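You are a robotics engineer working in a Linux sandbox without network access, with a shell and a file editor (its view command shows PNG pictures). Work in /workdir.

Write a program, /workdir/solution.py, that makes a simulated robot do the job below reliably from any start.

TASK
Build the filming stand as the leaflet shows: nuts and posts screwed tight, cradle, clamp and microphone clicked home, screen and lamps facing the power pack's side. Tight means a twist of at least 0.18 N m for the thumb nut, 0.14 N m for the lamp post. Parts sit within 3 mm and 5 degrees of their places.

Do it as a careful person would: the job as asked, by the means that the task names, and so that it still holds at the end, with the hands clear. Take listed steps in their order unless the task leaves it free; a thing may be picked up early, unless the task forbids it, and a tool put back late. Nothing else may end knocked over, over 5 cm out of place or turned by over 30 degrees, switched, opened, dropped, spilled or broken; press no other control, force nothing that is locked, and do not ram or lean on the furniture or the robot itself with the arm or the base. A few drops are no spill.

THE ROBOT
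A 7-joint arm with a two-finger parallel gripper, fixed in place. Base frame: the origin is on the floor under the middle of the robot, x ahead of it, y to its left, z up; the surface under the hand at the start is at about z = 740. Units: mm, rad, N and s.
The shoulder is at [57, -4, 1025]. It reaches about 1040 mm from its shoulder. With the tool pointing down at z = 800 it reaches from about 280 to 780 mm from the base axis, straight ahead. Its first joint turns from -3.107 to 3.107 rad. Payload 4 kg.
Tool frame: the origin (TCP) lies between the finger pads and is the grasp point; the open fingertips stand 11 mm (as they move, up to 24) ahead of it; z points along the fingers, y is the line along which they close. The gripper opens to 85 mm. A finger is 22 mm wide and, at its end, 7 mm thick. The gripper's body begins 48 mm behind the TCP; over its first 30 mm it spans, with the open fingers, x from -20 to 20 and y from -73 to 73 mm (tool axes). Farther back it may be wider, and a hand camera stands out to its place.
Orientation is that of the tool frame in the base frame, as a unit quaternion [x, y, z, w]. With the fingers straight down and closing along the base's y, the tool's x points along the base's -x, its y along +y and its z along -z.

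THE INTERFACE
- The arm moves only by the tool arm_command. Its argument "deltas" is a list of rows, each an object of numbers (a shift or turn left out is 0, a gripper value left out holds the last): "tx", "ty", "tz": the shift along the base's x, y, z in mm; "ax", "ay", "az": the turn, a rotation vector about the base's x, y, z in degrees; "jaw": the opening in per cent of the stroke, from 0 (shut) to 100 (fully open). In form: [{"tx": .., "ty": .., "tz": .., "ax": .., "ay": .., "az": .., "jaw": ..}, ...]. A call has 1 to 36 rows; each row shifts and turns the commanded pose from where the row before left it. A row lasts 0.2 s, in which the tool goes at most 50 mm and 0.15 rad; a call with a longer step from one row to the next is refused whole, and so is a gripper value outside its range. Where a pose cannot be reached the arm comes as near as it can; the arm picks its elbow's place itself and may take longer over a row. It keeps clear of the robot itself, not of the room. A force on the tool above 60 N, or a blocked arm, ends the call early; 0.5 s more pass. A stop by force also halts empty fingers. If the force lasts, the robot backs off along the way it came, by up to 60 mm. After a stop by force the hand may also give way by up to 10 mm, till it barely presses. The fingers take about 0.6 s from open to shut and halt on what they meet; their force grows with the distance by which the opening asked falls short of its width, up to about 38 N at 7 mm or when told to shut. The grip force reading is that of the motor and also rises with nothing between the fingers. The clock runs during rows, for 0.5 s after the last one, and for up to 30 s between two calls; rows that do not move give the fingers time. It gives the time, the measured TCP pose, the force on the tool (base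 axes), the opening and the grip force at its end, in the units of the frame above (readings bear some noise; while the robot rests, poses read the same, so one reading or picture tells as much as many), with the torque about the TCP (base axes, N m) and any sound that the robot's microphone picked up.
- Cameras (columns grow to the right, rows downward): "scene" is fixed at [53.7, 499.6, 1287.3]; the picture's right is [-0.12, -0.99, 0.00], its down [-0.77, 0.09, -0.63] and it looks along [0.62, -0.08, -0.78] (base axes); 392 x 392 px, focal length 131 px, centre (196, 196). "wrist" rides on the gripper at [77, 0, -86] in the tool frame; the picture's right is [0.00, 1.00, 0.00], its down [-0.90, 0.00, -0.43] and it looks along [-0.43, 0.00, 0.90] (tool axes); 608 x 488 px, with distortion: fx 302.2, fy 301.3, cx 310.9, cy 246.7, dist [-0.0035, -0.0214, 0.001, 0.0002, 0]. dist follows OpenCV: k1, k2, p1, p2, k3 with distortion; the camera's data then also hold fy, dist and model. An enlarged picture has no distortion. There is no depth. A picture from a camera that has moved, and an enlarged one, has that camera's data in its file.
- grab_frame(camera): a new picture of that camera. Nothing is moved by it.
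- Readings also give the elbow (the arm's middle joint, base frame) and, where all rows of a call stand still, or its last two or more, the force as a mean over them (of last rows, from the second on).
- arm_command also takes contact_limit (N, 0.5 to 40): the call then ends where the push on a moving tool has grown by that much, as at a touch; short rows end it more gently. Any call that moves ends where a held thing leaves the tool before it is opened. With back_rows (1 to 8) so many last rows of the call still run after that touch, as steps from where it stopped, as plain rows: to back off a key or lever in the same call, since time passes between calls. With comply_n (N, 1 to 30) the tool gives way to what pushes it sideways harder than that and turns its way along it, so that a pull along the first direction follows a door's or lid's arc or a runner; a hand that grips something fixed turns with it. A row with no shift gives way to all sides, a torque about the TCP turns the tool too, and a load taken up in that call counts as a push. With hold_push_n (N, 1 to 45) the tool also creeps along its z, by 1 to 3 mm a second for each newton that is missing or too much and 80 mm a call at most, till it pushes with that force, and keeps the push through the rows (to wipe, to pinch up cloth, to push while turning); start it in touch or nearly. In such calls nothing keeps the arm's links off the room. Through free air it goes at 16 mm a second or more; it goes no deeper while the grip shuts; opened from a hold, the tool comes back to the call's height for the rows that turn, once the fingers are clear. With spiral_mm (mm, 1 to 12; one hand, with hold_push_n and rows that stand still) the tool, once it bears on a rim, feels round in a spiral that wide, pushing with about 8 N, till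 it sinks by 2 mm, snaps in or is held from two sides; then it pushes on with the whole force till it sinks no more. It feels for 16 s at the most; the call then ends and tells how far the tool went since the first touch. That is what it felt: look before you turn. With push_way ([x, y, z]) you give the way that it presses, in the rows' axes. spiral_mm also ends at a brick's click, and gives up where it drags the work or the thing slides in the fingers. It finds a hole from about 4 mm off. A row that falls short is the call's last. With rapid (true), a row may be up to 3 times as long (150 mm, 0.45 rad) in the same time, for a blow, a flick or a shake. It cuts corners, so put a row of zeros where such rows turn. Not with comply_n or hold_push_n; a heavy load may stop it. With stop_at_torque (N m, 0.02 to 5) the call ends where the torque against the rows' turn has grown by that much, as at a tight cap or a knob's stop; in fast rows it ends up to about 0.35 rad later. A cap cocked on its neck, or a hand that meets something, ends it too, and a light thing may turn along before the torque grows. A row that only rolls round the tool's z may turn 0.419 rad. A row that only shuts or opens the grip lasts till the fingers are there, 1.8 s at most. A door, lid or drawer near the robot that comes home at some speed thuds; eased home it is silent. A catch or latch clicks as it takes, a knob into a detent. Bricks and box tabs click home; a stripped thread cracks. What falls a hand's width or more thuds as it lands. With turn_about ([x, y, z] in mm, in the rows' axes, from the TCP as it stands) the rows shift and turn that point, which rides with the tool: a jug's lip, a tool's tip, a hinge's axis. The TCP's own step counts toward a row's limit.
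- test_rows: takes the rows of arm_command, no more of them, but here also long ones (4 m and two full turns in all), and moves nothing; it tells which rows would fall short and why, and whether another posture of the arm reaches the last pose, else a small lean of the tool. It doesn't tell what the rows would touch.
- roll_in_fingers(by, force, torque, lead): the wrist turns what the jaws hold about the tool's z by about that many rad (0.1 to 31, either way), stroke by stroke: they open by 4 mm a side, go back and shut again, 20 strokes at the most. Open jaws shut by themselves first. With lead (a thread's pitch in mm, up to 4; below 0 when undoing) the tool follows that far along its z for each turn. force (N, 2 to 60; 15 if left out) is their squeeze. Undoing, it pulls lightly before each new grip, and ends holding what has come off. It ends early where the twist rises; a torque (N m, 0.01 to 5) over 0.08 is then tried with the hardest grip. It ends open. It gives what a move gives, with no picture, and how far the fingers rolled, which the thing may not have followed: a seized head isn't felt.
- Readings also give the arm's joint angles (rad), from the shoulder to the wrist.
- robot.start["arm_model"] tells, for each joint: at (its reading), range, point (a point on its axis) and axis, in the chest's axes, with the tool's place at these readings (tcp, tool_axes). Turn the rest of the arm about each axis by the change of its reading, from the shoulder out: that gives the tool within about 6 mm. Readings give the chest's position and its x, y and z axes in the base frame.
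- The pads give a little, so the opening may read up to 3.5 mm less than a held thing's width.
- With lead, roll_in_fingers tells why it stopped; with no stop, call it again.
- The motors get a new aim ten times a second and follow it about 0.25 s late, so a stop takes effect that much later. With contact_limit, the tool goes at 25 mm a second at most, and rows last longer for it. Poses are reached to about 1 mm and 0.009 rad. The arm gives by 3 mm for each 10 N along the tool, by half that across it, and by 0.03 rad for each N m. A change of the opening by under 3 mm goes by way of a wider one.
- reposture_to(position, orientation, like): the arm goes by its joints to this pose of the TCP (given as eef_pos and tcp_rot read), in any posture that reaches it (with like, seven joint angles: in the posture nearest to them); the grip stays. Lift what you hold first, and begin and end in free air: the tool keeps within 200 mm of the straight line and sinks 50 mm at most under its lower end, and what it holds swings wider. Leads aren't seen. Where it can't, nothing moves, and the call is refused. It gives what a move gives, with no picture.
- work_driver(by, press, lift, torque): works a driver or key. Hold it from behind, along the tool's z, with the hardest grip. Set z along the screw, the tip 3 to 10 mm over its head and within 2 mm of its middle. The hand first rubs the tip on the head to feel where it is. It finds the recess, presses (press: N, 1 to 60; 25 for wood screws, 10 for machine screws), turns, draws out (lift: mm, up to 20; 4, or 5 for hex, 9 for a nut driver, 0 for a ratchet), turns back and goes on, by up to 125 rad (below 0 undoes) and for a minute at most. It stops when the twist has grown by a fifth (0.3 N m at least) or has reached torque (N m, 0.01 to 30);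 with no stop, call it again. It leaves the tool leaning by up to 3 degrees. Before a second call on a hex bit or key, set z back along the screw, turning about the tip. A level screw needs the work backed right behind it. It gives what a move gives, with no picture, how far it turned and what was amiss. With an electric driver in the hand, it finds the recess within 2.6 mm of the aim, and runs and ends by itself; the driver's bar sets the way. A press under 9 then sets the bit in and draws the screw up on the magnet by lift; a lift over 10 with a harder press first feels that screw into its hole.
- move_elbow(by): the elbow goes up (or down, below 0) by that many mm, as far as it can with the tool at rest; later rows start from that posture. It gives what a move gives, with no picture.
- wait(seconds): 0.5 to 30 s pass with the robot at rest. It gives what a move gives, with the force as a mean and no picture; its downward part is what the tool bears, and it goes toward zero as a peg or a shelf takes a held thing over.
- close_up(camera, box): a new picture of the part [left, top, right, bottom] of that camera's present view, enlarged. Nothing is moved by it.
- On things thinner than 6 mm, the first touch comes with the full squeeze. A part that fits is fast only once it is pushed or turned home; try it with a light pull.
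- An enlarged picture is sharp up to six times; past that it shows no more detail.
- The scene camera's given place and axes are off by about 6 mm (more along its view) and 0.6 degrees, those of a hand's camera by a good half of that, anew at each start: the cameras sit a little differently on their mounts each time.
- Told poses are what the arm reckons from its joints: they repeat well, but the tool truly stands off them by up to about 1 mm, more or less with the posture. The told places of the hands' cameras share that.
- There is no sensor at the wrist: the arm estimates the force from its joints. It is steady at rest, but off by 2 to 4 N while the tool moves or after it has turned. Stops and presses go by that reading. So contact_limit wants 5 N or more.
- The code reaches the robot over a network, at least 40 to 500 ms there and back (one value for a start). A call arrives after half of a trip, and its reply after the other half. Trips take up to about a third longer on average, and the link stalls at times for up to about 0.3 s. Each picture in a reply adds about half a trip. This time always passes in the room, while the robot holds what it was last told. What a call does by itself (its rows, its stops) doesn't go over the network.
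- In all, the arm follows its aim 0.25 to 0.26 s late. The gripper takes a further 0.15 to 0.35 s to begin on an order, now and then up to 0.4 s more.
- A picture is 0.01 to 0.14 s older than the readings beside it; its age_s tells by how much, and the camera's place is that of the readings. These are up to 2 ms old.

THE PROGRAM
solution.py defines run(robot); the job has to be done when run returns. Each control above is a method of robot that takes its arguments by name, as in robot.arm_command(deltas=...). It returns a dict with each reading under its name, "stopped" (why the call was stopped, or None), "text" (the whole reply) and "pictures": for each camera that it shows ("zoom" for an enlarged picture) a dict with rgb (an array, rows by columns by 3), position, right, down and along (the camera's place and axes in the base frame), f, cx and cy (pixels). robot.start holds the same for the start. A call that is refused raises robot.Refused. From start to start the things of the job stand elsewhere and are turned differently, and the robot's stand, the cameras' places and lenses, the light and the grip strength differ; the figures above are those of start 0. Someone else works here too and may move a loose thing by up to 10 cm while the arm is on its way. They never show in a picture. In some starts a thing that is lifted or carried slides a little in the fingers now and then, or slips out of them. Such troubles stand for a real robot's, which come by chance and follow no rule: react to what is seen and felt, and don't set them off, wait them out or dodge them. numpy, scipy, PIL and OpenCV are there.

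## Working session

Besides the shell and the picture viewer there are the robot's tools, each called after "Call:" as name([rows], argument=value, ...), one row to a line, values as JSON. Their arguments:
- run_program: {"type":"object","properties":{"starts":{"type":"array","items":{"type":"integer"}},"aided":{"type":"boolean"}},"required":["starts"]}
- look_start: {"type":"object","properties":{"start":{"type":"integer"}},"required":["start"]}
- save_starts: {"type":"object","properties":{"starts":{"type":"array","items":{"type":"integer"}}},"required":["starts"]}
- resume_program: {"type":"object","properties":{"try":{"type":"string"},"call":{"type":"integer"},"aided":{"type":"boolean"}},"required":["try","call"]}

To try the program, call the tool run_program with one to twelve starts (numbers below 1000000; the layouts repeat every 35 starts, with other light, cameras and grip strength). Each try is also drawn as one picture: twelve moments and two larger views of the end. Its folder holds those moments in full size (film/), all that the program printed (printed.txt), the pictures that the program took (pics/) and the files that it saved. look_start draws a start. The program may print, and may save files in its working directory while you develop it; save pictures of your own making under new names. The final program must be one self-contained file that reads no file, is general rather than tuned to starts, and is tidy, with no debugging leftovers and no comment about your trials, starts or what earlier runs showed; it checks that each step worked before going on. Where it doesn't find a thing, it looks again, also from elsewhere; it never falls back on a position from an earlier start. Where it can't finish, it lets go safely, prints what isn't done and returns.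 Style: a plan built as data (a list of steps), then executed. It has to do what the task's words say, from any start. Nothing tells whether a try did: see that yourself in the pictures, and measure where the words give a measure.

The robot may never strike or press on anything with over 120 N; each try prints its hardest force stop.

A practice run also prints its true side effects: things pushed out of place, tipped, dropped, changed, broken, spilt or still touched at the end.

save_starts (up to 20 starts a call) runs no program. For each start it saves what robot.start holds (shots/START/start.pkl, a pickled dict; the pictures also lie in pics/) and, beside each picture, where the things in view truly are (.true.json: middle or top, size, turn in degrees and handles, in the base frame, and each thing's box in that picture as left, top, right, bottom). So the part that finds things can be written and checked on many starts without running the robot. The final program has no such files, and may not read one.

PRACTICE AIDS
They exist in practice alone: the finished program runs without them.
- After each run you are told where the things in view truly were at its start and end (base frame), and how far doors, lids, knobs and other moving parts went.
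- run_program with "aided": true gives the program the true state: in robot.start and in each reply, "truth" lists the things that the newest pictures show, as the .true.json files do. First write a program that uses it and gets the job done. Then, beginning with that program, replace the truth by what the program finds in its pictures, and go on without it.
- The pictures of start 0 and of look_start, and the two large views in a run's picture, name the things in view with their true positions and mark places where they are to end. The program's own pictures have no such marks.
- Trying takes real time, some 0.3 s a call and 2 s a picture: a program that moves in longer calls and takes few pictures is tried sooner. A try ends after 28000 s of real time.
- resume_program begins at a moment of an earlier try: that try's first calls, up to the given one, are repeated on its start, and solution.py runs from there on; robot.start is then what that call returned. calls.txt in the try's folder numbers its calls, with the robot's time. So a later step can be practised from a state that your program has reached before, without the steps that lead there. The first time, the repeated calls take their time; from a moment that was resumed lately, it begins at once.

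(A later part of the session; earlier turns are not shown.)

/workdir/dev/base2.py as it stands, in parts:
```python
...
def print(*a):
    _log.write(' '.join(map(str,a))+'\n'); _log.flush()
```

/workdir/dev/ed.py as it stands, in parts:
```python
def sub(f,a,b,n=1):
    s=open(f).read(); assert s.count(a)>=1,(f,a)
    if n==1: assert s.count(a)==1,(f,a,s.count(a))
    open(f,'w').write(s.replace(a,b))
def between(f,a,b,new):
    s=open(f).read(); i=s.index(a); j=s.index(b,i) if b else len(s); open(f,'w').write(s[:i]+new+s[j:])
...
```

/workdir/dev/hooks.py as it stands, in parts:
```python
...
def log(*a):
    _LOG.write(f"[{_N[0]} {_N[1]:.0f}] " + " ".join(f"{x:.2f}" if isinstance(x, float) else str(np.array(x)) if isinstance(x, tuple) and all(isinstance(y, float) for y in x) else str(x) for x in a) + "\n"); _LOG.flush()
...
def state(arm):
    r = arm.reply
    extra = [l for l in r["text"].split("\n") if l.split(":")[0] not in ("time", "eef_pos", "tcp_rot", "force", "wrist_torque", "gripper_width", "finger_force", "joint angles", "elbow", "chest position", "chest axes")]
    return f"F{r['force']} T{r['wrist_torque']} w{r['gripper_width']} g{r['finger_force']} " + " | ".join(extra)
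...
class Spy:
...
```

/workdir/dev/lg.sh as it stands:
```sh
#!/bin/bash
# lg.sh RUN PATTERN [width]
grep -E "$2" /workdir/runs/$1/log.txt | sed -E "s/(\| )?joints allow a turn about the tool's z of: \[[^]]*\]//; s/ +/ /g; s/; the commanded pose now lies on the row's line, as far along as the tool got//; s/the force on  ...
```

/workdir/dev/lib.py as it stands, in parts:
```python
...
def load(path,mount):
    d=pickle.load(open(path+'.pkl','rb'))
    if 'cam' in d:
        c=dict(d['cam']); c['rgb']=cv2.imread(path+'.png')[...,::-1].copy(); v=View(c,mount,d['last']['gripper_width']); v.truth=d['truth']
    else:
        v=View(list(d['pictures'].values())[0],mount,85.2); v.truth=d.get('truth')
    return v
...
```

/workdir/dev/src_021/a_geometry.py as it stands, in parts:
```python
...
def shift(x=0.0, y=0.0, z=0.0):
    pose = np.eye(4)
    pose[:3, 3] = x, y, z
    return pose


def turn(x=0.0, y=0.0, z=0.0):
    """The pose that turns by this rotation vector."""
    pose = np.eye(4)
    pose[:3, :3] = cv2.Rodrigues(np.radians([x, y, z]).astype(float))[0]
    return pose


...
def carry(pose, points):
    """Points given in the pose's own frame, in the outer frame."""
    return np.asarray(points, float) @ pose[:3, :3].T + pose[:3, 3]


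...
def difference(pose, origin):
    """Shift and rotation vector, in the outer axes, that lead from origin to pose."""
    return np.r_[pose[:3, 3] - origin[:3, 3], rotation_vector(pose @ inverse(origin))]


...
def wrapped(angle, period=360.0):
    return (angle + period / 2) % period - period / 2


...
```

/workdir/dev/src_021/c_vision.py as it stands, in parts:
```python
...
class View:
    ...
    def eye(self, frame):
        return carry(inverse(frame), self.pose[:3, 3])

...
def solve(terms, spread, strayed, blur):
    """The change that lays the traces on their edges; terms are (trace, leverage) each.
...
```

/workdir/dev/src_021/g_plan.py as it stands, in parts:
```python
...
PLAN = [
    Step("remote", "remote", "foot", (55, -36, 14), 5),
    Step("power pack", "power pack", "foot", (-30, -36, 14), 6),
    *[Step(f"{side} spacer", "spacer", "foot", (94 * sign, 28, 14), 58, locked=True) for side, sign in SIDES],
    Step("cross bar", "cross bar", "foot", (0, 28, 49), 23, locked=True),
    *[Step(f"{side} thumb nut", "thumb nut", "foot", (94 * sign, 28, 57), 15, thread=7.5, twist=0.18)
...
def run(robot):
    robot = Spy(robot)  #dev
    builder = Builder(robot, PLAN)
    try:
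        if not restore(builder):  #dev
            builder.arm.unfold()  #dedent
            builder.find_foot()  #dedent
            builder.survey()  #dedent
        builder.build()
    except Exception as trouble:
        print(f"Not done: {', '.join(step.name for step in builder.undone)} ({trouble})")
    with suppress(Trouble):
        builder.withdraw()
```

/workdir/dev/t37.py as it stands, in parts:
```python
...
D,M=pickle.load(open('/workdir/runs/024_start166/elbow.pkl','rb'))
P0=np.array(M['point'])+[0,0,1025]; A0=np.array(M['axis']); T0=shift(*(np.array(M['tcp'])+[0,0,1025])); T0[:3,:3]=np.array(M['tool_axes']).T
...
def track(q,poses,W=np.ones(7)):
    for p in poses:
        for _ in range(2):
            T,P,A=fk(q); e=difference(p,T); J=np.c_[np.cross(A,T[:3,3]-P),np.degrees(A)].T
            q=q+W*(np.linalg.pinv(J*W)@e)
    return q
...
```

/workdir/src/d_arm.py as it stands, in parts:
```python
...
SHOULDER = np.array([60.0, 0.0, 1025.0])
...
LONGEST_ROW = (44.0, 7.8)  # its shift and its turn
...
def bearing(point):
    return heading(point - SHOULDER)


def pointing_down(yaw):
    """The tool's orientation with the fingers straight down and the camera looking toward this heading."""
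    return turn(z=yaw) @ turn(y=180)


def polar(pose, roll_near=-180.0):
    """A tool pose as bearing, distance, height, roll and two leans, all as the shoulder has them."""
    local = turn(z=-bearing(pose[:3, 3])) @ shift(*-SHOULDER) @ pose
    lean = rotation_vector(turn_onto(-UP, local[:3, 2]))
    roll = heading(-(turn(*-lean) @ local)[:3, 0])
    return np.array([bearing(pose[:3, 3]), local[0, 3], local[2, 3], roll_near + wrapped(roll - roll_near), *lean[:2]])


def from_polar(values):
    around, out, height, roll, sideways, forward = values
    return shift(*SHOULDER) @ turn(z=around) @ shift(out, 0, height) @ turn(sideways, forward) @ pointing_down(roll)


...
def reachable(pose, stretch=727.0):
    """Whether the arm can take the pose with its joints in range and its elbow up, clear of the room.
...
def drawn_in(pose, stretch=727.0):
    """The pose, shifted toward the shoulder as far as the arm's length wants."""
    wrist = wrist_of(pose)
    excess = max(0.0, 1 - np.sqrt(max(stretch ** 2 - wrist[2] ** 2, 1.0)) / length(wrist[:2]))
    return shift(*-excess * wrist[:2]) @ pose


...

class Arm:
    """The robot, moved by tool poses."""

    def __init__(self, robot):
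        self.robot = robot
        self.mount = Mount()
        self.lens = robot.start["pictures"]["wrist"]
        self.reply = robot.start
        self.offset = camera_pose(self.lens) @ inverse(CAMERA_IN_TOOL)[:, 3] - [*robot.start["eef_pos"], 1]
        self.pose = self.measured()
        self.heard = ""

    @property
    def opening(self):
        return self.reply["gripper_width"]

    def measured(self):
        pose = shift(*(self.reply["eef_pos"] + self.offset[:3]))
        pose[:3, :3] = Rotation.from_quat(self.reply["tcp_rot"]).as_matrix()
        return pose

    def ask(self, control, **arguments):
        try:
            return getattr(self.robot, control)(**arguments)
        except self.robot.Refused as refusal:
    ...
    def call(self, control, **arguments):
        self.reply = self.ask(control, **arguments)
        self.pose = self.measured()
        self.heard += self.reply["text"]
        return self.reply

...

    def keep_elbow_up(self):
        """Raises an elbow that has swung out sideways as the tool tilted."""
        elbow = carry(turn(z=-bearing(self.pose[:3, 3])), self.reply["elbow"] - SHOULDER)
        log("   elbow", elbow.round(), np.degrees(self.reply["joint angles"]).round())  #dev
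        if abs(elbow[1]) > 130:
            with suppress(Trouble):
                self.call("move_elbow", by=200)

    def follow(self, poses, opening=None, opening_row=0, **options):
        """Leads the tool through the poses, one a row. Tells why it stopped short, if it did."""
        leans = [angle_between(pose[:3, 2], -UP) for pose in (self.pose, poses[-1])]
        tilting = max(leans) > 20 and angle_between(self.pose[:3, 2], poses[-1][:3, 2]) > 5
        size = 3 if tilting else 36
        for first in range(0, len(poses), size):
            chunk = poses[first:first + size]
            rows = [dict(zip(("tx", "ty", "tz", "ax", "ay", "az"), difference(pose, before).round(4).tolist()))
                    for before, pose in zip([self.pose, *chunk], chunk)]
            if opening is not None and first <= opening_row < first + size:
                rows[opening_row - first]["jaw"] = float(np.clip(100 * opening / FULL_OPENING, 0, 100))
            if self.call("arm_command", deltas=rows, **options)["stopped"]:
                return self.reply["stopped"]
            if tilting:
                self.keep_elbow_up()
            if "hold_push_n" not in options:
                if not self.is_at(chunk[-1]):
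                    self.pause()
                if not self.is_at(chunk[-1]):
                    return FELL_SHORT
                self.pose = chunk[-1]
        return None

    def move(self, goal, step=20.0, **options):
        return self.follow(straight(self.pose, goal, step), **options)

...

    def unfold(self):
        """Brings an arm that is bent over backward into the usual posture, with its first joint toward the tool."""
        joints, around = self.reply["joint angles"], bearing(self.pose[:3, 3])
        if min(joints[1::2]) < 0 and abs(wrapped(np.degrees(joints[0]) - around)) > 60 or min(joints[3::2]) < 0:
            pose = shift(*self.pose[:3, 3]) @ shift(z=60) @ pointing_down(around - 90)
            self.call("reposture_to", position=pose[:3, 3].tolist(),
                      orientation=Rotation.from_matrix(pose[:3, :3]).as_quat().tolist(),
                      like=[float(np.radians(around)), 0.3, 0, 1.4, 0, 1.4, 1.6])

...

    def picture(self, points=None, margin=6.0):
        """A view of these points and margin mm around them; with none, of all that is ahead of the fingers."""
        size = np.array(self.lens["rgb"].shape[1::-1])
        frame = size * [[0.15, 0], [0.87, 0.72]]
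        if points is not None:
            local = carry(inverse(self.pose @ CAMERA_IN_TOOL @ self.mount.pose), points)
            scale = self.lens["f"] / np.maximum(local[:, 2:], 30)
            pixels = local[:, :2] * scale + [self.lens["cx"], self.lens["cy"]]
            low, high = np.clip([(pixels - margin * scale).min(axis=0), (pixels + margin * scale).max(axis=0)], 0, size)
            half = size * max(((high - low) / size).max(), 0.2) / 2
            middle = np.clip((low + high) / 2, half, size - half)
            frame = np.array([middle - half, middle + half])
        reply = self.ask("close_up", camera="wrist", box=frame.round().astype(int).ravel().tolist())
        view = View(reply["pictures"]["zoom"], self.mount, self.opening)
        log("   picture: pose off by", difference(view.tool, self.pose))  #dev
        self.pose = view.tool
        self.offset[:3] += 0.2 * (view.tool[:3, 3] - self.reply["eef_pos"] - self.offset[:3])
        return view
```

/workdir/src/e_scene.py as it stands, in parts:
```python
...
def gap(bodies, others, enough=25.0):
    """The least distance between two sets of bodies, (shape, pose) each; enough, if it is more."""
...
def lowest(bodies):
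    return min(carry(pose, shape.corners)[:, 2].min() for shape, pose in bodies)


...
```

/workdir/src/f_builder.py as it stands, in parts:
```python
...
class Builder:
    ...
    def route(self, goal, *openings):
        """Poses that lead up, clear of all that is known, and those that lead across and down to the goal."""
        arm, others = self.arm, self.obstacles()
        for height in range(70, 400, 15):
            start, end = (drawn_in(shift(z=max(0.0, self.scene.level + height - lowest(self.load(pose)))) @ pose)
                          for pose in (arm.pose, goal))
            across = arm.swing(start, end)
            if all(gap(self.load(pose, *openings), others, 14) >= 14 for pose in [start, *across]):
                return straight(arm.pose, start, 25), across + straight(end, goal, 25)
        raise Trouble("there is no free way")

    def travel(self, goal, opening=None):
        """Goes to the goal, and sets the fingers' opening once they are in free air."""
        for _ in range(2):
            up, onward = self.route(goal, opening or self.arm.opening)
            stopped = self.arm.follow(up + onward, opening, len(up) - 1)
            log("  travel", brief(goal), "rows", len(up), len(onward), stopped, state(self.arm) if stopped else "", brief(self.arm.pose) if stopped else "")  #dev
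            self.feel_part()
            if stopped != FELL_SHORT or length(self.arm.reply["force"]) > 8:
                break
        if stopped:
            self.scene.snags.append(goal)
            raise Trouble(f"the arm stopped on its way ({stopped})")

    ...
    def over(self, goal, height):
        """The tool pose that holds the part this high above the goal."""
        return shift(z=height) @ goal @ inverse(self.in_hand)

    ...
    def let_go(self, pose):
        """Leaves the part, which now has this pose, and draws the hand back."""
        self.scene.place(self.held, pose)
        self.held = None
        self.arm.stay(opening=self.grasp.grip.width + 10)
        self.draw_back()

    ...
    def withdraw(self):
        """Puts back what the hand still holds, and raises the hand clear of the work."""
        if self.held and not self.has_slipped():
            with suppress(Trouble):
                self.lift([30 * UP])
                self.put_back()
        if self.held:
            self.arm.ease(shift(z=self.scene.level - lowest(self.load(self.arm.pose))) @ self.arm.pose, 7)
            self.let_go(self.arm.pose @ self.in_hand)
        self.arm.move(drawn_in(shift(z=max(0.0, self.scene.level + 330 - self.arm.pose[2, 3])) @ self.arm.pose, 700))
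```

```bash
cd /workdir; cat > dev/t39.py <<'EOF'
__name__='x'
exec(open('/workdir/dev/t37.py').read())
def rot(a,t):
    K=np.array([[0,-a[2],a[1]],[a[2],0,-a[0]],[-a[1],a[0],0]]); return np.eye(3)+np.sin(t)*K+(1-np.cos(t))*K@K
AT=np.array(M['at'])
def fk(q):
    R=np.eye(3); t=np.zeros(3); P=[];A=[]
    for i in range(7):
        P.append(R@P0[i]+t); A.append(R@A0[i]); r=rot(A0[i],q[i]-AT[i]); t=t+R@(P0[i]-r@P0[i]); R=R@r
    T=np.eye(4); T[:3,:3]=R; T[:3,3]=t
    return T@T0,np.array(P),np.array(A)
def track2(q,poses,rec):
    for p in poses:
        for _ in range(2):
            T,P,A=fk(q); E=p[:3,:3]@T[:3,:3].T
            e=np.r_[p[:3,3]-T[:3,3],np.degrees([E[2,1]-E[1,2],E[0,2]-E[2,0],E[1,0]-E[0,1]])/2]
            J=np.c_[np.cross(A,T[:3,3]-P),np.degrees(A)].T
            q=q+J.T@np.linalg.solve(J@J.T+1e-3*np.eye(6),e)
        el=P[3]-SHOULDER; b=np.arctan2(T[1,3],T[0,3]-60)
        rec.append(np.r_[np.degrees(q),-np.sin(b)*el[0]+np.cos(b)*el[1],el[2]])
    return q
def seg(a,b): 
    a,b=np.array(a,float),np.array(b,float); n=int(max(np.abs(b-a)/[3,15,15,20,2.5,2.5]))+2
    return [drawn_in(from_polar(v)) for v in np.linspace(a,b,n)[1:]]
def way(a,b,S):
    if S==0: pts=[a,b]
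    if S==1: pts=[a,[*a[:4],0,0],[*b[:4],0,0],b]
    if S==2: pts=[a,[*a[:4],0,a[5]],[*b[:4],0,b[5]],b]
    if S==3: pts=[a,[*a[:5],0],[*b[:5],0],b]
    return [p for x,y in zip(pts,pts[1:]) for p in seg(x,y)]
q1=track(np.radians([0,36,0,83,0,61,0]),[from_polar([0,520,-120,-180,0,0])]*4)
def trial(A,B,S):
    rec=[]; q=track2(q1,seg([0,520,-120,-180,0,0],[0,min(A[1],650),-140,-180,0,0]),[]); cur=[0,min(A[1],650),-140,-180,0,0]
    for G in (A,B):
        so=polar(from_polar(G)@shift(z=-42)); top=so.copy(); top[2]=-150
        q=track2(q,way(cur,top,S)+seg(top,so)+seg(so,G)+seg(G,[*G[:2],-150,*G[3:]]),rec); cur=[*G[:2],-150,*G[3:]]
    q=track2(q,way(cur,[0,520,-120,-180,0,0],S),rec)
    r=np.array(rec); return np.abs(r[:,4]).max(), np.abs(r[:,6]).max(), np.abs(r[:,7]).max(), r[:,8].min(), abs(r[-1,4]), abs(r[-1,7]), r[-1,5]
def sample(rng):
    while True:
        l=rng.uniform(25,66); a=rng.uniform(0,2*np.pi); v=np.array([0,rng.uniform(380,720),-262,-180,l*np.sin(a),l*np.cos(a)])
        if reachable(from_polar(v)): return v
if len(sys.argv)>1:
    rng=np.random.default_rng(0); pairs=[(sample(rng),sample(rng)) for _ in range(int(sys.argv[1]))]
    for S in range(4):
        R=np.array([trial(A,B,S) for A,B in pairs])
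        print(S,'j5>170',(R[:,0]>170).mean(),'flipped end',(R[:,6]<0).mean(),'j7 wind pct',np.percentile(R[:,1],[50,80,95]),'aside',np.percentile(R[:,2],[50,80,95]),'low',np.percentile(R[:,3],[5,20]),'end aside',np.percentile(R[:,5],[50,95]))
EOF
export OMP_NUM_THREADS=1 OPENBLAS_NUM_THREADS=1; time python3 dev/t39.py 100
```

```text
0 j5>170 0.0 flipped end 0.06 j7 wind pct [ 32.32  42.01 142.  ] aside [168.92 213.15 258.86] low [46.08 91.27] end aside [ 10.02 136.1 ]
1 j5>170 0.0 flipped end 0.0 j7 wind pct [31.49 39.94 57.07] aside [165.67 204.55 231.37] low [53.24 94.58] end aside [ 6.58 22.59]
2 j5>170 0.0 flipped end 0.0 j7 wind pct [29.94 37.36 52.52] aside [160.32 199.69 221.43] low [53.21 94.64] end aside [ 6.1  10.53]
3 j5>170 0.0 flipped end 0.0 j7 wind pct [38.63 47.26 61.96] aside [173.08 217.52 269.21] low [53.19 94.48] end aside [ 7.83 24.96]
real	0m26.551s
user	0m26.415s
sys	0m0.062s
```

```bash
cd /workdir; ls runs | grep -E '^02[2-6]'; for r in runs/02[2-6]*196; do echo $r; grep -E 'ELBOW|TROUBLE|NOTE' $r/log.txt | cut -c1-170 | head -24; done
```

```text
022_start196
023_start166
024_start166
025_start167
026_start196
runs/022_start196
runs/026_start196
[387 1041] ELBOW [   2.  486. -226. -182.    2.   40.] [460.2, -60.9, 1140.8] [ -8.  74. -32.  42.  23. 109. -14.]
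[393 1054] ELBOW [   0.  438. -203.  -60.   44.   25.] [328.9, -322.0, 1056.1] [-49.  87. -80.  71.  33.  92. 102.]grep: runs/022_start196/log.txt: No such file or directory
```

```bash
cd /workdir; cat > dev/t40.py <<'EOF'
import sys; _a=sys.argv[1:]; del sys.argv[1:]
exec(open('/workdir/dev/t39.py').read())
_t2=track2
def aside(q):
    T,P,A=fk(q); el=P[3]-SHOULDER; b=np.arctan2(T[1,3],T[0,3]-60); return -np.sin(b)*el[0]+np.cos(b)*el[1],el[2]
def raise_(q,rec):
    T0_=fk(q)[0]; z0=aside(q)[1]
    for _ in range(120):
        T,P,A=fk(q); J=np.c_[np.cross(A,T[:3,3]-P),np.degrees(A)].T; n=np.linalg.svd(J)[2][-1]*0.05
        c=max((q+n,q-n),key=lambda c:aside(c)[1]); c=_t2(c,[T0_],[])
        if aside(c)[1]<aside(q)[1]+0.05 or aside(c)[1]>z0+200 or abs(c[5])>np.radians(116): break
        q=c
    return q
def track2(q,poses,rec):
    for i in range(0,len(poses),8):
        q=_t2(q,poses[i:i+8],rec)
        if RULE(aside(q),np.degrees(q)): q=raise_(q,rec)
    return q
rng=np.random.default_rng(0); pairs=[(sample(rng),sample(rng)) for _ in range(100)]
for name,RULE in (('130',lambda e,q:abs(e[0])>130),('130&bent',lambda e,q:abs(e[0])>130 and q[5]>50),('200&bent',lambda e,q:abs(e[0])>200 and q[5]>50)):
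  for S in (0,2):
    R=np.array([trial(A,B,S) for A,B in pairs])
    print(name,S,'j5>170',(R[:,0]>170).mean(),'flipped end',(R[:,6]<0).mean(),'j7 wind pct',np.percentile(R[:,1],[50,80,95]),'aside',np.percentile(R[:,2],[50,80,95]),'low',np.percentile(R[:,3],[5,20]),'end aside',np.percentile(R[:,5],[50,95]))
EOF
export OMP_NUM_THREADS=1 OPENBLAS_NUM_THREADS=1; time python3 dev/t40.py
```

```text
130 0 j5>170 0.03 flipped end 0.07 j7 wind pct [ 39.31  71.13 168.73] aside [148.16 168.71 206.39] low [53.26 96.5 ] end aside [38.52 90.86]
130 2 j5>170 0.0 flipped end 0.03 j7 wind pct [ 37.94  54.98 112.8 ] aside [147.34 171.46 186.1 ] low [53.21 96.53] end aside [36.47 98.15]
130&bent 0 j5>170 0.01 flipped end 0.07 j7 wind pct [ 37.11  49.86 143.87] aside [150.99 195.87 251.92] low [52.97 92.72] end aside [35.45 89.87]
130&bent 2 j5>170 0.0 flipped end 0.0 j7 wind pct [33.14 45.12 55.42] aside [150.92 173.08 211.05] low [53.21 95.73] end aside [28.21 58.16]
200&bent 0 j5>170 0.01 flipped end 0.06 j7 wind pct [ 32.89  45.12 142.  ] aside [168.92 207.5  256.04] low [46.45 92.88] end aside [10.68 79.5 ]
200&bent 2 j5>170 0.0 flipped end 0.0 j7 wind pct [30.09 38.68 55.23] aside [160.32 199.69 215.83] low [53.21 94.64] end aside [ 6.19 40.57]
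real	0m56.143s
user	0m54.550s
sys	0m0.114s
```

```bash
cd /workdir; cat > dev/t41.py <<'EOF'
exec(open('/workdir/dev/lib.py').read())
for s in range(40):
    d=pickle.load(open(f'/workdir/shots/{s}/start.pkl','rb')); q=np.degrees(d['joint angles'])
    if abs(q[4])>50 or min(q[1::2])<0 or abs(q[2])>70: print(s,q.round(),round(bearing(np.array(d['eef_pos']))),d['eef_pos'],d['elbow'])
EOF
python3 dev/t41.py; cat dev/ed.py; cat dev/x_one.py; cat dev/build.py; grep SAVED runs/027_start212/log.txt | tail -3;  grep SAVED runs/027_start214/log.txt | tail -3
```

```text
0 [-38.  24. -77.  88.  23.  87. 141.] 14 [423.3, 92.0, 1088.7] [183.1, -110.0, 1411.9]
19 [123. -50.  77.  94.  48.  97. 135.] -6 [458.0, -38.7, 1037.1] [238.8, -260.2, 1303.1]
23 [  35.   43.   80.   87.  -43.   85. -134.] -7 [528.0, -60.3, 984.9] [305.8, 159.9, 1326.0]
def sub(f,a,b,n=1):
    s=open(f).read(); assert s.count(a)>=1,(f,a)
    if n==1: assert s.count(a)==1,(f,a,s.count(a))
    open(f,'w').write(s.replace(a,b))
def between(f,a,b,new):
    s=open(f).read(); i=s.index(a); j=s.index(b,i) if b else len(s); open(f,'w').write(s[:i]+new+s[j:])
A,B,C,D,E,F,G=[f'/workdir/src/{n}.py' for n in ('a_geometry','b_models','c_vision','d_arm','e_scene','f_builder','g_plan')]

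_b0=Builder.build
def _b(b):
    st=b.undone[0]; b.plan=b.plan[:b.plan.index(st)+1]
    if st.kind=='filter': b.scene.forget(b.scene.loose('filter')[0])
    _b0(b)
Builder.build=_b
_t0=Builder.travel
def _t(b,goal,opening=None):
    _t0(b,goal,opening)
    if goal[2,2]>-.95: log('ELBOW',polar(goal).round(),b.arm.reply['elbow'],np.degrees(b.arm.reply['joint angles']).round())
Builder.travel=_t
"""build.py final | dev [RUN CALL] [extra.py]"""
import glob,sys,pickle,base64,re
src=''.join(open(f).read() for f in sorted(glob.glob('/workdir/src/*.py')))
if sys.argv[1]=='final':
    out=[]
    for l in src.split('\n'):
        if l.endswith('#dev'): continue
        if l.endswith('#dedent'): l=l[4:-len('  #dedent')]
        out.append(l)
    src='\n'.join(out)
else:
    src+=open('/workdir/dev/hooks.py').read(); a=sys.argv[2:]
    extra=[x for x in a if x.endswith('.py')]; a=[x for x in a if x not in extra]
    if a:
        st=pickle.load(open((glob.glob(f'/workdir/dev/state_{a[0]}.pkl')+[f'/workdir/runs/{a[0]}/states.pkl'])[0],'rb'))[int(a[1])]
        src+=f'_STATE=_pk.loads(_b64.b64decode({base64.b64encode(pickle.dumps(st))!r}))\n'
    for e in extra: src+=open(e).read()
compile(src,'s','exec'); open('/workdir/solution.py','w').write(src)
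[257 656] SAVED 257 real 1554 cpu 195
[291 755] SAVED 291 real 1725 cpu 198
[431 1075] SAVED 431 real 2196 cpu 253
[94 196] SAVED 94 real 855 cpu 143
[149 415] SAVED 149 real 1228 cpu 267
[199 563] SAVED 199 real 1474 cpu 269
```

```bash
cd /workdir; cat > /tmp/e1.py <<'EOF'
exec(open('/workdir/dev/ed.py').read())
between(D,'    def keep_elbow_up(self):','    def follow(','''    def keep_elbow_up(self):
        """Raises an elbow that has swung out sideways as the tool tilted, unless that would wind up the wrist."""
        elbow = carry(turn(z=-bearing(self.pose[:3, 3])), self.reply["elbow"] - SHOULDER)
        log("   elbow", elbow.round(), self.joints.round())  #dev
        if abs(elbow[1]) > 130 and self.joints[5] > 50:
            with suppress(Trouble):
                self.call("move_elbow", by=200)

''')
sub(D,'''    def measured(self):''','''    @property
    def joints(self):
        return np.degrees(self.reply["joint angles"])

    def measured(self):''')
between(D,'    def unfold(self):','    def picture(','''    def is_contorted(self):
        """Whether the arm is bent over backward, or holds the tool upright with its wrist turned over."""
        joints = self.joints
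        backward = joints[1] < 0 and abs(wrapped(joints[0] - bearing(self.pose[:3, 3]))) > 60
        return backward or self.pose[2, 2] < -0.96 and (abs(joints[4]) > 110 or joints[5] < 0)

    def unfold(self):
        """Brings the arm into the usual posture, with its first joint toward the tool."""
        around = bearing(self.pose[:3, 3])
        pose = shift(*self.pose[:3, 3]) @ shift(z=60) @ pointing_down(around - 90)
        self.call("reposture_to", position=pose[:3, 3].tolist(),
                  orientation=Rotation.from_matrix(pose[:3, :3]).as_quat().tolist(),
                  like=[float(np.radians(around)), 0.3, 0, 1.4, 0, 1.4, 1.6])

    def swing(self, start, goal):
        """Poses from start (not among them) to goal; the tool tips fore and aft only while it doesn't lean sideways."""
        first, last = polar(start, self.joints[6] - 180), polar(goal)
        stations = [first, last]
        if abs(first[5] - last[5]) > 10:
            stations[1:1] = [end * [1, 1, 1, 1, 0, 1] for end in (first, last) if abs(end[4]) > 3]
        return [pose for a, b in zip(stations, stations[1:]) for pose in bow(a, b)]

''')
sub(D,'''class Arm:
''','''def bow(first, last):
    """Poses on a bow about the shoulder, a row apart, from the polar values first (not among them) to last."""
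    count = 1
    while True:
        poses = [drawn_in(from_polar(values)) for values in np.linspace(first, last, count + 1)]
        steps = np.array([difference(b, a) for a, b in zip(poses, poses[1:])])
        excess = (np.linalg.norm(steps.reshape(-1, 2, 3), axis=2) / LONGEST_ROW).max()
        if excess <= 1:
            return poses[1:]
        count = int(count * excess) + 1


class Arm:
''')
sub(F,'''            if all(gap(self.load(pose, *openings), others, 14) >= 14 for pose in [start, *across]):
''','''            loads = (self.load(pose, *openings) for pose in [start, *across])
            if all(lowest(load) > self.scene.level + 30 and gap(load, others, 14) >= 14 for load in loads):
''')
sub(F,'''    def travel(self, goal, opening=None):
        """Goes to the goal, and sets the fingers' opening once they are in free air."""
''','''    def rise(self):
        """Raises the hand well above all the work."""
        self.arm.move(drawn_in(shift(z=max(0.0, self.scene.level + 330 - self.arm.pose[2, 3])) @ self.arm.pose, 700))

    def travel(self, goal, opening=None):
        """Goes to the goal, and sets the fingers' opening once they are in free air."""
        if self.arm.is_contorted():
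            self.rise()
            with suppress(Trouble):
                self.arm.unfold()
            log("  UNFOLDED", self.arm.joints.round(), state(self.arm))  #dev
''')
sub(F,'''            self.let_go(self.arm.pose @ self.in_hand)
        self.arm.move(drawn_in(shift(z=max(0.0, self.scene.level + 330 - self.arm.pose[2, 3])) @ self.arm.pose, 700))
''','''            self.let_go(self.arm.pose @ self.in_hand)
        self.rise()
''')
sub(G,'''            builder.arm.unfold()  #dedent
''','')
EOF
python3 /tmp/e1.py
cat > dev/x_flip.py <<'EOF'

def run(robot):
    robot=Spy(robot); b=Builder(robot,PLAN); arm=b.arm
    b.travel(from_polar([10,520,-60,-180,0,0])); log('J',arm.joints.round())
    for out in (630,520):
        pts=[[10,out,-60,-180,0,0],[10,out,-100,-180,-37,6],[10,out,-60,-180,3,-65],[10,out,-60,-180,25,-60],[10,out,-60,-200,15,-15],[10,out,-60,-180,0,0]]
        cur=polar(arm.pose)
        for p in pts:
            arm.follow(bow(cur,np.array(p,float))); cur=polar(arm.pose); log('J',cur.round(),arm.joints.round(),arm.is_contorted())
        b.rise(); log('J',polar(arm.pose).round(),arm.joints.round())
        try: arm.unfold(); log('UNF',state(arm))
        except Trouble as t: log('T',t)
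        log('J',polar(arm.pose).round(),arm.joints.round())
EOF
python3 dev/build.py dev dev/x_flip.py
```

```text
(no output)
```

Call:
run_program(starts=[19], aided=true)

```text
start 19: the program ran to its end; ended at 79 s after 35 calls; force stops 0; side effects: none; picture: runs/028_start19/film.png
truly, at the start (base frame, mm): cross bar middle [601.0, 29.0, 759.0], turned -95.0 degrees; spacer tube middle [377.0, 343.0, 757.0], turned -40.0 degrees; video lamp middle [308.0, -127.0, 764.0], turned 67.0 degrees; warm filter middle [608.0, -254.0, 775.0], turned -108.0 degrees; spacer tube middle [349.0, 83.0, 757.0], turned 116.0 degrees; video lamp middle [417.0, -192.0, 764.0], turned -67.0 degrees; warm filter middle [582.0, -334.0, 775.0], turned -108.0 degrees; filming phone middle [607.0, 360.0, 774.0], turned -94.0 degrees; foam windscreen middle [427.0, 385.0, 755.0], turned -65.0 degrees; power pack middle [319.0, -293.0, 752.0], turned 159.0 degrees; shutter remote middle [353.0, 31.0, 747.0], turned 90.0 degrees; thumb nut middle [527.0, 439.0, 747.0], turned 45.0 degrees; lamp post middle [445.0, -331.0, 768.0], turned -62.0 degrees; thumb nut middle [322.0, 354.0, 747.0], turned -176.0 degrees; lamp post middle [740.0, -176.0, 768.0], turned 116.0 degrees; phone cradle middle [524.0, 279.0, 771.0], turned -85.0 degrees
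truly, at the end (base frame, mm): cross bar middle [601.0, 29.0, 759.0], turned -95.0 degrees; spacer tube middle [377.0, 343.0, 757.0], turned -40.0 degrees; video lamp middle [308.0, -127.0, 764.0], turned 67.0 degrees; warm filter middle [608.0, -254.0, 775.0], turned -108.0 degrees; spacer tube middle [349.0, 83.0, 757.0], turned 116.0 degrees; video lamp middle [417.0, -192.0, 764.0], turned -67.0 degrees; warm filter middle [582.0, -334.0, 775.0], turned -108.0 degrees; filming phone middle [607.0, 360.0, 774.0], turned -94.0 degrees; foam windscreen middle [427.0, 385.0, 755.0], turned -65.0 degrees; power pack middle [319.0, -293.0, 752.0], turned 159.0 degrees; shutter remote middle [353.0, 31.0, 747.0], turned 90.0 degrees; thumb nut middle [527.0, 439.0, 747.0], turned 45.0 degrees; lamp post middle [445.0, -331.0, 768.0], turned -62.0 degrees; thumb nut middle [322.0, 354.0, 747.0], turned -176.0 degrees; lamp post middle [740.0, -176.0, 768.0], turned 116.0 degrees; phone cradle middle [524.0, 279.0, 771.0], turned -85.0 degrees
```

```bash
cd /workdir; dev/lg.sh 028_start19 ' J |UNF| T |NOTE' 250
```

```text
[2 7] UNFOLDED [-5. 12. 1. 78. -0. 91. 91.] F[-2.7, 2.7, -4.7] T[-0.53, -0.54, 0.15] w85.2 g0.1 
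[3 10] J [16. 32. 11. 78. -6. 71. 5.]
[4 12] J [ 10. 630. -60. -180. 0. 0.] [14. 49. 10. 45. -8. 86. 4.] False
[7 15] J [ 10. 630. -100. -180. -37. 6.] [ 28. 63. 10. 35. 25. 97. -13.] False
[11 20] J [ 10. 630. -60. -180. 3. -65.] [ 41. 39. 47. 125. 28. -49. -43.] False
[12 22] J [ 10. 630. -60. -180. 25. -60.] [ 19. 38. 35. 118. 56. -61. -63.] False
[15 25] J [ 10. 630. -60. -200. 15. -15.] [ 28. 46. 54. 72. 122. -76. -162.] False
[17 27] J [ 10. 630. -60. -180. 0. 0.] [ 28. 55. 56. 47. 137. -93. -161.] True
[18 29] J [ 10. 603. 45. -180. 0. 0.] [ 26. 49. 58. 37. 138. -106. -164.]
[19 45] UNF F[-0.6, 2.1, -4.4] T[-0.48, -0.34, 0.12] w85.2 g0.0 
[19 45] J [ 10. 602. 104. -90. -0. -0.] [ 10. 50. -3. 14. 2. 116. 90.]
[20 48] J [ 10. 520. -60. -180. 0. 0.] [19. 33. 15. 78. -9. 71. 7.] False
[23 51] J [ 10. 520. -100. -180. -37. 6.] [ 39. 47. 22. 72. 19. 78. -19.] False
[27 56] J [ 10. 520. -60. -180. 3. -65.] [ 42. 32. 49. 145. 26. -62. -33.] False
[28 57] J [ 10. 520. -60. -180. 25. -60.] [ 12. 31. 34. 137. 58. -69. -48.] False
[31 61] J [ 10. 520. -60. -200. 15. -15.] [ 34. 31. 52. 96. 130. -64. -154.] False
[33 63] J [ 10. 520. -60. -180. 0. 0.] [ 39. 39. 54. 79. 148. -77. -155.] True
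[34 64] J [ 10. 520. 45. -180. 0. 0.] [ 38. 37. 59. 64. 149. -94. -157.]
[35 79] UNF F[-1.4, 1.8, -3.1] T[-0.31, -0.34, 0.09] w85.2 g0.1 
[35 79] J [ 10. 519. 105. -90. -0. -0.] [11. 30. 3. 52. -1. 99. 91.]
```

```bash
cd /workdir; cat > /tmp/e2.py <<'EOF'
exec(open('/workdir/dev/ed.py').read())
sub(F,'''        self.arm.move(drawn_in(shift(z=max(0.0, self.scene.level + 330 - self.arm.pose[2, 3])) @ self.arm.pose, 700))
''','''        high = shift(z=max(0.0, self.scene.level + 330 - self.arm.pose[2, 3])) @ self.arm.pose
        up, onward = self.route(drawn_in(high, 660))
        self.arm.follow(up + onward)
''')
EOF
python3 /tmp/e2.py; cat dev/x_slip2.py; cat src/e_scene.py
```

```text
_DROP = {**{s.name: .16 for s in PLAN}, 'left lamp': .3, 'right lamp': .3, 'cross bar': .05}
_aim0, _done, _rng = Builder.aim, set(), []
def _aim(b, step, doubting):
    if not _rng: _rng.append(np.random.default_rng(int(abs(b.built["foot"].pose[0, 3]) * 100)))
    rng, arm = _rng[0], b.arm
    if step.name not in _done:
        _done.add(step.name)
        if rng.random() < _DROP.get(step.name, 0):
            up, on = b.route(b.over(b.goal_of(step), step.depth + 28)); path = up + on
            k = int(rng.integers(0, max(len(up) + 1, min(int(len(path) * .4), 30))))
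            arm.follow(path[:k + 4], min(85, b.grasp.grip.width + 8), k); arm.pause(); arm.stay(3, opening=0)
            log("INDUCED", step.name, k, len(up), len(path), brief(arm.pose)); b.feel_part()
    _aim0(b, step, doubting)
Builder.aim = _aim
_build0 = Builder.build
def _build(b):
    while True:
        try: return _build0(b)
        except Trouble as e:
            st = b.undone[0]; log("GAVE UP", st.name, e)
            if st.kind != 'filter': raise
            print("GAVE UP", st.name, e); b.withdraw(); b.plan = [s for s in b.plan if s.kind != 'filter' or s.name in b.built]
Builder.build = _build


# ---------------------------------------------------------------- what is known of the table

PRESENT, PLAIN = 0.4, 0.55  # shares of a matching outline: from where a thing may be there, and where it plainly is


@dataclass(eq=False)
class Thing:
    """holder: what it sits in or on; upset: it may lie at any slant; bad_grasps: tool poses that failed on it."""
    kind: Kind
    pose: np.ndarray
    holder: object = None
    fitted: bool = False
    upset: bool = False
    bad_grasps: list = field(default_factory=list)

    @property
    def on_stand(self):
        return self.holder is not None and self.holder.fitted

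    @property
    def body(self):
        return self.kind.shape, self.pose

    @property
    def middle(self):
        return carry(self.pose, self.kind.shape.middle)

    @property
    def corners(self):
        return carry(self.pose, self.kind.shape.corners)


def levelled(thing):
    """The thing's pose without a tilt that is too slight to be believed."""
    pose, middle = thing.pose, shift(*thing.middle)
    if angle_between(pose[:3, 2], UP) >= 2.5:
        return pose
    return middle @ turn_onto(pose[:3, 2], UP) @ inverse(middle) @ pose


def gap(bodies, others, enough=25.0):
    """The least distance between two sets of bodies, (shape, pose) each; enough, if it is more."""
    for shape, pose in bodies:
        for other, other_pose in others:
            between = inverse(pose) @ other_pose
            if length(carry(between, other.middle) - shape.middle) - shape.radius - other.radius < enough:
                for one, points in ((shape, carry(between, other.skin)), (other, carry(inverse(between), shape.skin))):
                    near = points[np.maximum(one.low - points, points - one.high).max(axis=1) < enough]
                    enough = min(enough, one.distance(near).min(initial=enough))
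    return enough


def is_clear(bodies, others, margin=0.3):
    return all(gap([body], [other], margin) >= margin for other in others for body in bodies)


def passes(bodies, way, others):
    """Whether the bodies can be shifted through these offsets and keep 2 mm, or the gap they have, from the others."""
    stops = np.vstack([np.linspace(a, b, int(length(b - a) / 10) + 2)[1:] for a, b in zip([0 * UP, *way], way)])
    swept = [(shape, shift(*stop) @ pose) for stop in stops for shape, pose in bodies]
    return all(is_clear(swept, [other], gap(bodies, [other], 2.4) - 0.5) for other in others)


def lowest(bodies):
    return min(carry(pose, shape.corners)[:, 2].min() for shape, pose in bodies)


def hand(pose, *openings):
    fingers = [(FINGER, pose @ finger) for opening in openings for finger in finger_poses(min(opening, FULL_OPENING))]
    return fingers + [(PALM, pose)]


class Scene:
    """level: the table's height; front: the heading of the foot's long side.

    former: the last poses of lost things; snags: tool poses on the way to which the arm was stopped.
    """

    def __init__(self):
        self.level = 740.0
        self.front = 0.0
        self.ground = None
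        self.things = []
        self.former = {kind: [] for kind in KINDS.values()}
        self.snags = []

    def named(self, name):
        return [thing for thing in self.things if thing.kind.name == name]

    def loose(self, name=None):
        """The parts that are still to be fitted."""
        return [part for part in self.things if part.kind.grips and not part.fitted and name in (None, part.kind.name)]

    def lacks(self, name):
        return len(self.named(name)) < KINDS[name].count

    def bodies(self, *apart):
        return [thing.body for thing in self.things if thing not in apart]

    def riders(self, thing):
        """All that sits in or on the thing."""
        return [each for rider in self.things if rider.holder is thing for each in (rider, *self.riders(rider))]

    def place(self, thing, pose):
        for rider in self.riders(thing):
            rider.pose = pose @ inverse(thing.pose) @ rider.pose
        thing.pose = pose

    def forget(self, thing):
        """Drops the thing and its riders from what is known, and tells them."""
        gone = [thing, *self.riders(thing)]
        self.things = [other for other in self.things if other not in gone]
        for each in gone:
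            self.former[each.kind] = [each.pose]
        return gone

    def screens(self, body, views, *apart):
        """The bodies that may stand between this one and the camera."""
        shape, pose = body
        sights = np.vstack([np.linspace(carry(pose, shape.middle), view.pose[:3, 3], 20) for view in views])
        return [(other, at) for other, at in self.bodies(*apart)
                if other.distance(carry(inverse(at), sights)).min() < shape.radius + 5]

    def whole(self, thing):
        """The thing's shape together with all that sits on it."""
        riders = [rider for rider in self.riders(thing) if not rider.upset]
        solids = [solid.moved(inverse(thing.pose) @ rider.pose)
                  for rider in riders for solid in rider.kind.shape.solids]
        return Shape(thing.kind.shape.solids + solids, 2.5) if riders else thing.kind.shape

    def match(self, thing, views):
        """The share of the thing's outline that lies on edges in the views, and the share of it that they show."""
        screens = self.screens(thing.body, views, thing)
        matches, shares = np.transpose([edge_match(*thing.body, view, screens) for view in views])
        return np.average(matches, weights=shares + 1e-6), shares.mean()

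    def measure(self, thing, views, reach, least=PRESENT, **freedom):
        """Corrects the pose of a thing and its riders by the views, unless it matches them by under least."""
        shape, before = self.whole(thing), thing.pose
        if not thing.kind.period and abs(before[2, 2]) > 0.9:
            freedom["spin"] = 0
        screens = self.screens((shape, before), views, thing, *self.riders(thing))
        self.place(thing, settle(shape, before, views, reach, screens, **freedom))
        match, share = self.match(thing, views)
        log("   measure", thing.kind.name, len(views), difference(thing.pose, before), match, self.match(thing, views[-1:]), snap(views[-1], (shape, thing.pose), screens))  #dev
        if match < least or share < 0.12:
            self.place(thing, before)
        return match

    def is_gone(self, thing, views):
        """Whether the views show the thing's place without it."""
        match, share = self.match(thing, views)
        return (share > 0.3 and match < PLAIN and self.measure(thing, views, 1.5, PLAIN) < PLAIN
                and self.measure(thing, views, 4, PLAIN) < PRESENT)

    def tell_front(self, thing, views):
        """Turns the thing's pose round if the views show its marks on the other side."""
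        screens = self.screens(thing.body, views, thing)
        poses = [settle(thing.kind.shape, thing.pose @ turn(z=angle), views, 2, screens) for angle in (0, 180)]
        log("   front", thing.kind.name, [round(likeness(thing.kind.shape, pose, views, screens), 2) for pose in poses], brief(poses[0]))  #dev
        thing.pose = max(poses, key=lambda pose: likeness(thing.kind.shape, pose, views, screens))

    def review(self, views, middle, radius):
        """Checks the loose parts near middle against the views; forgets those that are gone, and tells them."""
        gone = []
        for part in self.loose():
            if part in self.things and not part.upset and length(part.middle - middle) < radius:
                block_gone = part.holder and not part.on_stand and self.is_gone(part.holder, views)
                if self.is_gone(part, views):
                    gone += self.forget(part.holder if block_gone else part)
        return [thing for thing in gone if thing.kind.grips]

    def sightings(self, shape, stance, period, views, middle, radius):
        """Poses, with their scores, in which the views show the shape within radius of middle."""
        found = []
        for view in views:
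            for pose in candidates(shape, stance, period, view, middle, radius, 3):
                pose = settle(shape, pose, [view], search_step(shape))
                known = any(length(pose[:3, 3] - other[:3, 3]) < 2 and (period < 360 or pose[:3, 0] @ other[:3, 0] > 0)
                            for _, other in found)
                in_sight = view.shows(carry(pose, [shape.middle]), self.bodies())[0]
                if in_sight and not known and likeness(shape, pose, [view]) > 0.3:
                    showing = [v for v in views if v is view or v.shows(pose[None, :3, 3])[0]]
                    pose = settle(shape, pose, showing, 2.0)
                    found.append((likeness(shape, pose, showing, self.screens((shape, pose), showing)), pose))
        return found

    def scan(self, groups, views, middle, radius):
        """Looks for those of the groups that are missing, and notes what it finds."""
        found = [(score, pose, group) for group in groups if self.lacks(group.lowest) for score, pose in self.sightings(
            group.shape, shift(z=self.level), group.period, views, middle, radius)]
        for score, pose, group in sorted(found, key=lambda item: -item[0]):
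            things = [Thing(KINDS[name], pose @ at) for name, at in group.unseen + group.members]
            if score > 0.42 and self.lacks(group.lowest) and gap([(group.shape, pose)], self.bodies(), 0) > -2:
                log("   found", group.members[0][0], score, brief(pose))  #dev
                self.things.append(things[0])
                for thing in sorted(things[1:], key=lambda t: -likeness(*t.body, views, [things[0].body])):
                    if self.lacks(thing.kind.name):
                        thing.holder = things[0]
                        self.things.append(thing)
                if group.lowest == "cradle block" and self.lacks("cradle"):
                    self.scan_cradle(things[0], views)

    def scan_cradle(self, block, views):
        """Notes the cradle, whose pins stand in or on its block."""
        found = [sighting for height in (0, -CRADLE.low[2]) for sighting in self.sightings(
            CRADLE, shift(z=self.level + CRADLE_BLOCK.high[2] + height), 180, views, block.middle, 70)
            if gap([(CRADLE, sighting[1])], self.bodies(block), 0) > -3]
        score, pose = max(found, key=lambda item: item[0], default=(0, None))
        log("   scan for cradle", [(round(s, 2), brief(p)) for s, p in sorted(found, key=lambda i: -i[0])[:4]])  #dev
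        if score > 0.38:
            self.things.append(Thing(KINDS["cradle"], pose, block))

    def search(self, kind, views, middle, radius, guesses=()):
        """Where, at any slant, the views may show a missing part: pairs of evidence and thing, the likeliest first."""
        shape, sieve = kind.shape, Sieve(kind, views, middle, self.bodies())
        spread, centre = (4, 4, 4, 9, 9, 9 if kind.period else 0), shift(*shape.middle)
        tried, found = [], []

        def weigh(pose, *reaches):
            screens = self.screens((shape, pose), views)
            for reach in reaches:
                pose = fit(shape, pose, views, spread, reach, screens, pose @ centre)
            part = Thing(kind, pose, upset=True)
            depth, nearest = min(((gap([part.body], [thing.body], 0), thing) for thing in self.things),
                                 key=lambda item: item[0])
            if depth < -2 and pose[2, 2] > 0.9 and (nearest.fitted or not nearest.kind.grips):
                depth, part.holder = 0, nearest
            if not any(kind.is_near(pose, twin.pose, 8) for twin in self.named(kind.name)):
                sunk = -min(depth, lowest([part.body]) - self.level)
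                expected = any(kind.is_near(pose, other, 12) and kind.alike(pose, other, 25)
                               for other in self.former[kind])
                likely = pose[2, 2] / 80 + expected / 16 - max(sunk - 3, 0) / 40
                found.append((sieve.evidence(pose, screens) + likely, part))
                found.sort(key=lambda item: -item[0])

        def refine(pose):
            known = any(kind.is_near(pose, other, 1.5 * sieve.step) and kind.alike(pose, other, 12) for other in tried)
            if not known and self.inland(carry(pose, shape.middle)) > -kind.leash:
                tried.append(pose)
                weigh(pose, 1.6 * sieve.step + 1, 2)

        def best():
            return [part.pose for _, part in found[:1]]

        def turned(poses, *angles):
            return [pose @ centre @ turn(*angle * axis) @ inverse(centre)
                    for pose in poses for angle in angles for axis in np.eye(3)]

        rough = [sieve.ranged(*glimpse, view, self.level)
                 for view in views for glimpse in sieve.glimpses(view, middle, radius)]
        for pose in [*guesses, *[pose for _, pose in sorted(rough, key=lambda item: -item[0])]]:
            if len(tried) < 22 + radius / 10 and sum(kind.is_near(pose, other, radius / 10) for other in tried) < 9:
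                refine(pose)
        for pose in turned([shift(z=4) @ guess for guess in guesses], 14, -14):
            refine(pose)
        for _ in range(2):
            for pose in turned(best(), 0, 14, -14, 180, 90, -90):
                refine(pose)
        for pose in turned(best(), 180):
            weigh(pose)
        return found

    def pin_down(self, part, views):
        """Finds an upset part's pose anew in close views; tells whether it is there, and drops it if not."""
        pile = [part, *self.riders(part)]
        for thing in self.things:
            if not (thing.holder or thing.upset) and gap([thing.body], [part.body], 40) < 40:
                self.measure(thing, views, 2, PLAIN)
        self.things = [thing for thing in self.things if thing not in pile]
        for evidence, found in self.search(part.kind, views, part.middle, 25, [part.pose])[:1]:
            log("   pinned", part.kind.name, evidence, brief(found.pose), found.holder and found.holder.kind.name, snap(views[-1], found.body))  #dev
            if evidence > 0.12 and self.match(found, views)[0] > 0.48:
                self.things += pile
                self.place(part, levelled(found))
                part.holder = found.holder
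                for rider in pile[1:]:
                    if self.match(rider, views)[0] < PRESENT:
                        self.forget(rider)
        return part in self.things

    def note_ground(self):
        """Notes the stretch of table that the known things stand on."""
        corners = np.vstack([thing.corners for thing in self.things if thing.kind.name != "leaflet"])
        self.ground = ConvexHull(corners[:, :2])

    def inland(self, points):
        """How far within that stretch the points are."""
        return -(points[..., :2] @ self.ground.equations[:, :2].T + self.ground.equations[:, 2]).max(axis=-1)

    def rests(self, part, poses):
        """Those of the poses in which the part finds room on the table, each shifted to its handiest place there."""
        ground, shape = self.ground, part.kind.shape
        xs, ys = map(np.arange, ground.min_bound, ground.max_bound, (8, 8))
        places = np.stack(np.meshgrid(xs, ys, [self.level]), axis=-1)[:, :, 0]
        taken = self.bodies(part, *self.riders(part)) + [(BAR_ROOM, foot.pose) for foot in self.named("foot")]
        room = np.min([other.distance(carry(inverse(at), places.reshape(-1, 3) + height * UP))
                       for other, at in taken for height in (5, 60)], axis=0).reshape(places.shape[:2])
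        room = np.minimum(room, 2 * self.inland(places) - 20)
        out = np.linalg.norm((places - SHOULDER)[..., :2], axis=-1)
        effort = np.maximum(np.abs(out - 560) - 90, 0) / 2 + np.linalg.norm(places - part.middle, axis=-1) / 30
        found, half = [], int(shape.radius / 8) + 1
        for pose in poses:
            pose = shift(*-carry(pose, shape.middle)[:2], -lowest([(shape, pose)])) @ pose
            outline = cv2.convexHull((carry(pose, shape.corners)[:, :2] / 8 + half).round().astype(np.int32))
            margin = cv2.erode(room, cv2.fillConvexPoly(np.zeros((2 * half + 1,) * 2, np.uint8), outline, 1))
            roomy = margin > 10
            if roomy.any():
                found.append(shift(*places[roomy][(np.minimum(margin, 55) - effort)[roomy].argmax()]) @ pose)
        return found
```

```bash
cd /workdir; python3 dev/build.py dev dev/x_slip2.py
```

```text
(no output)
```

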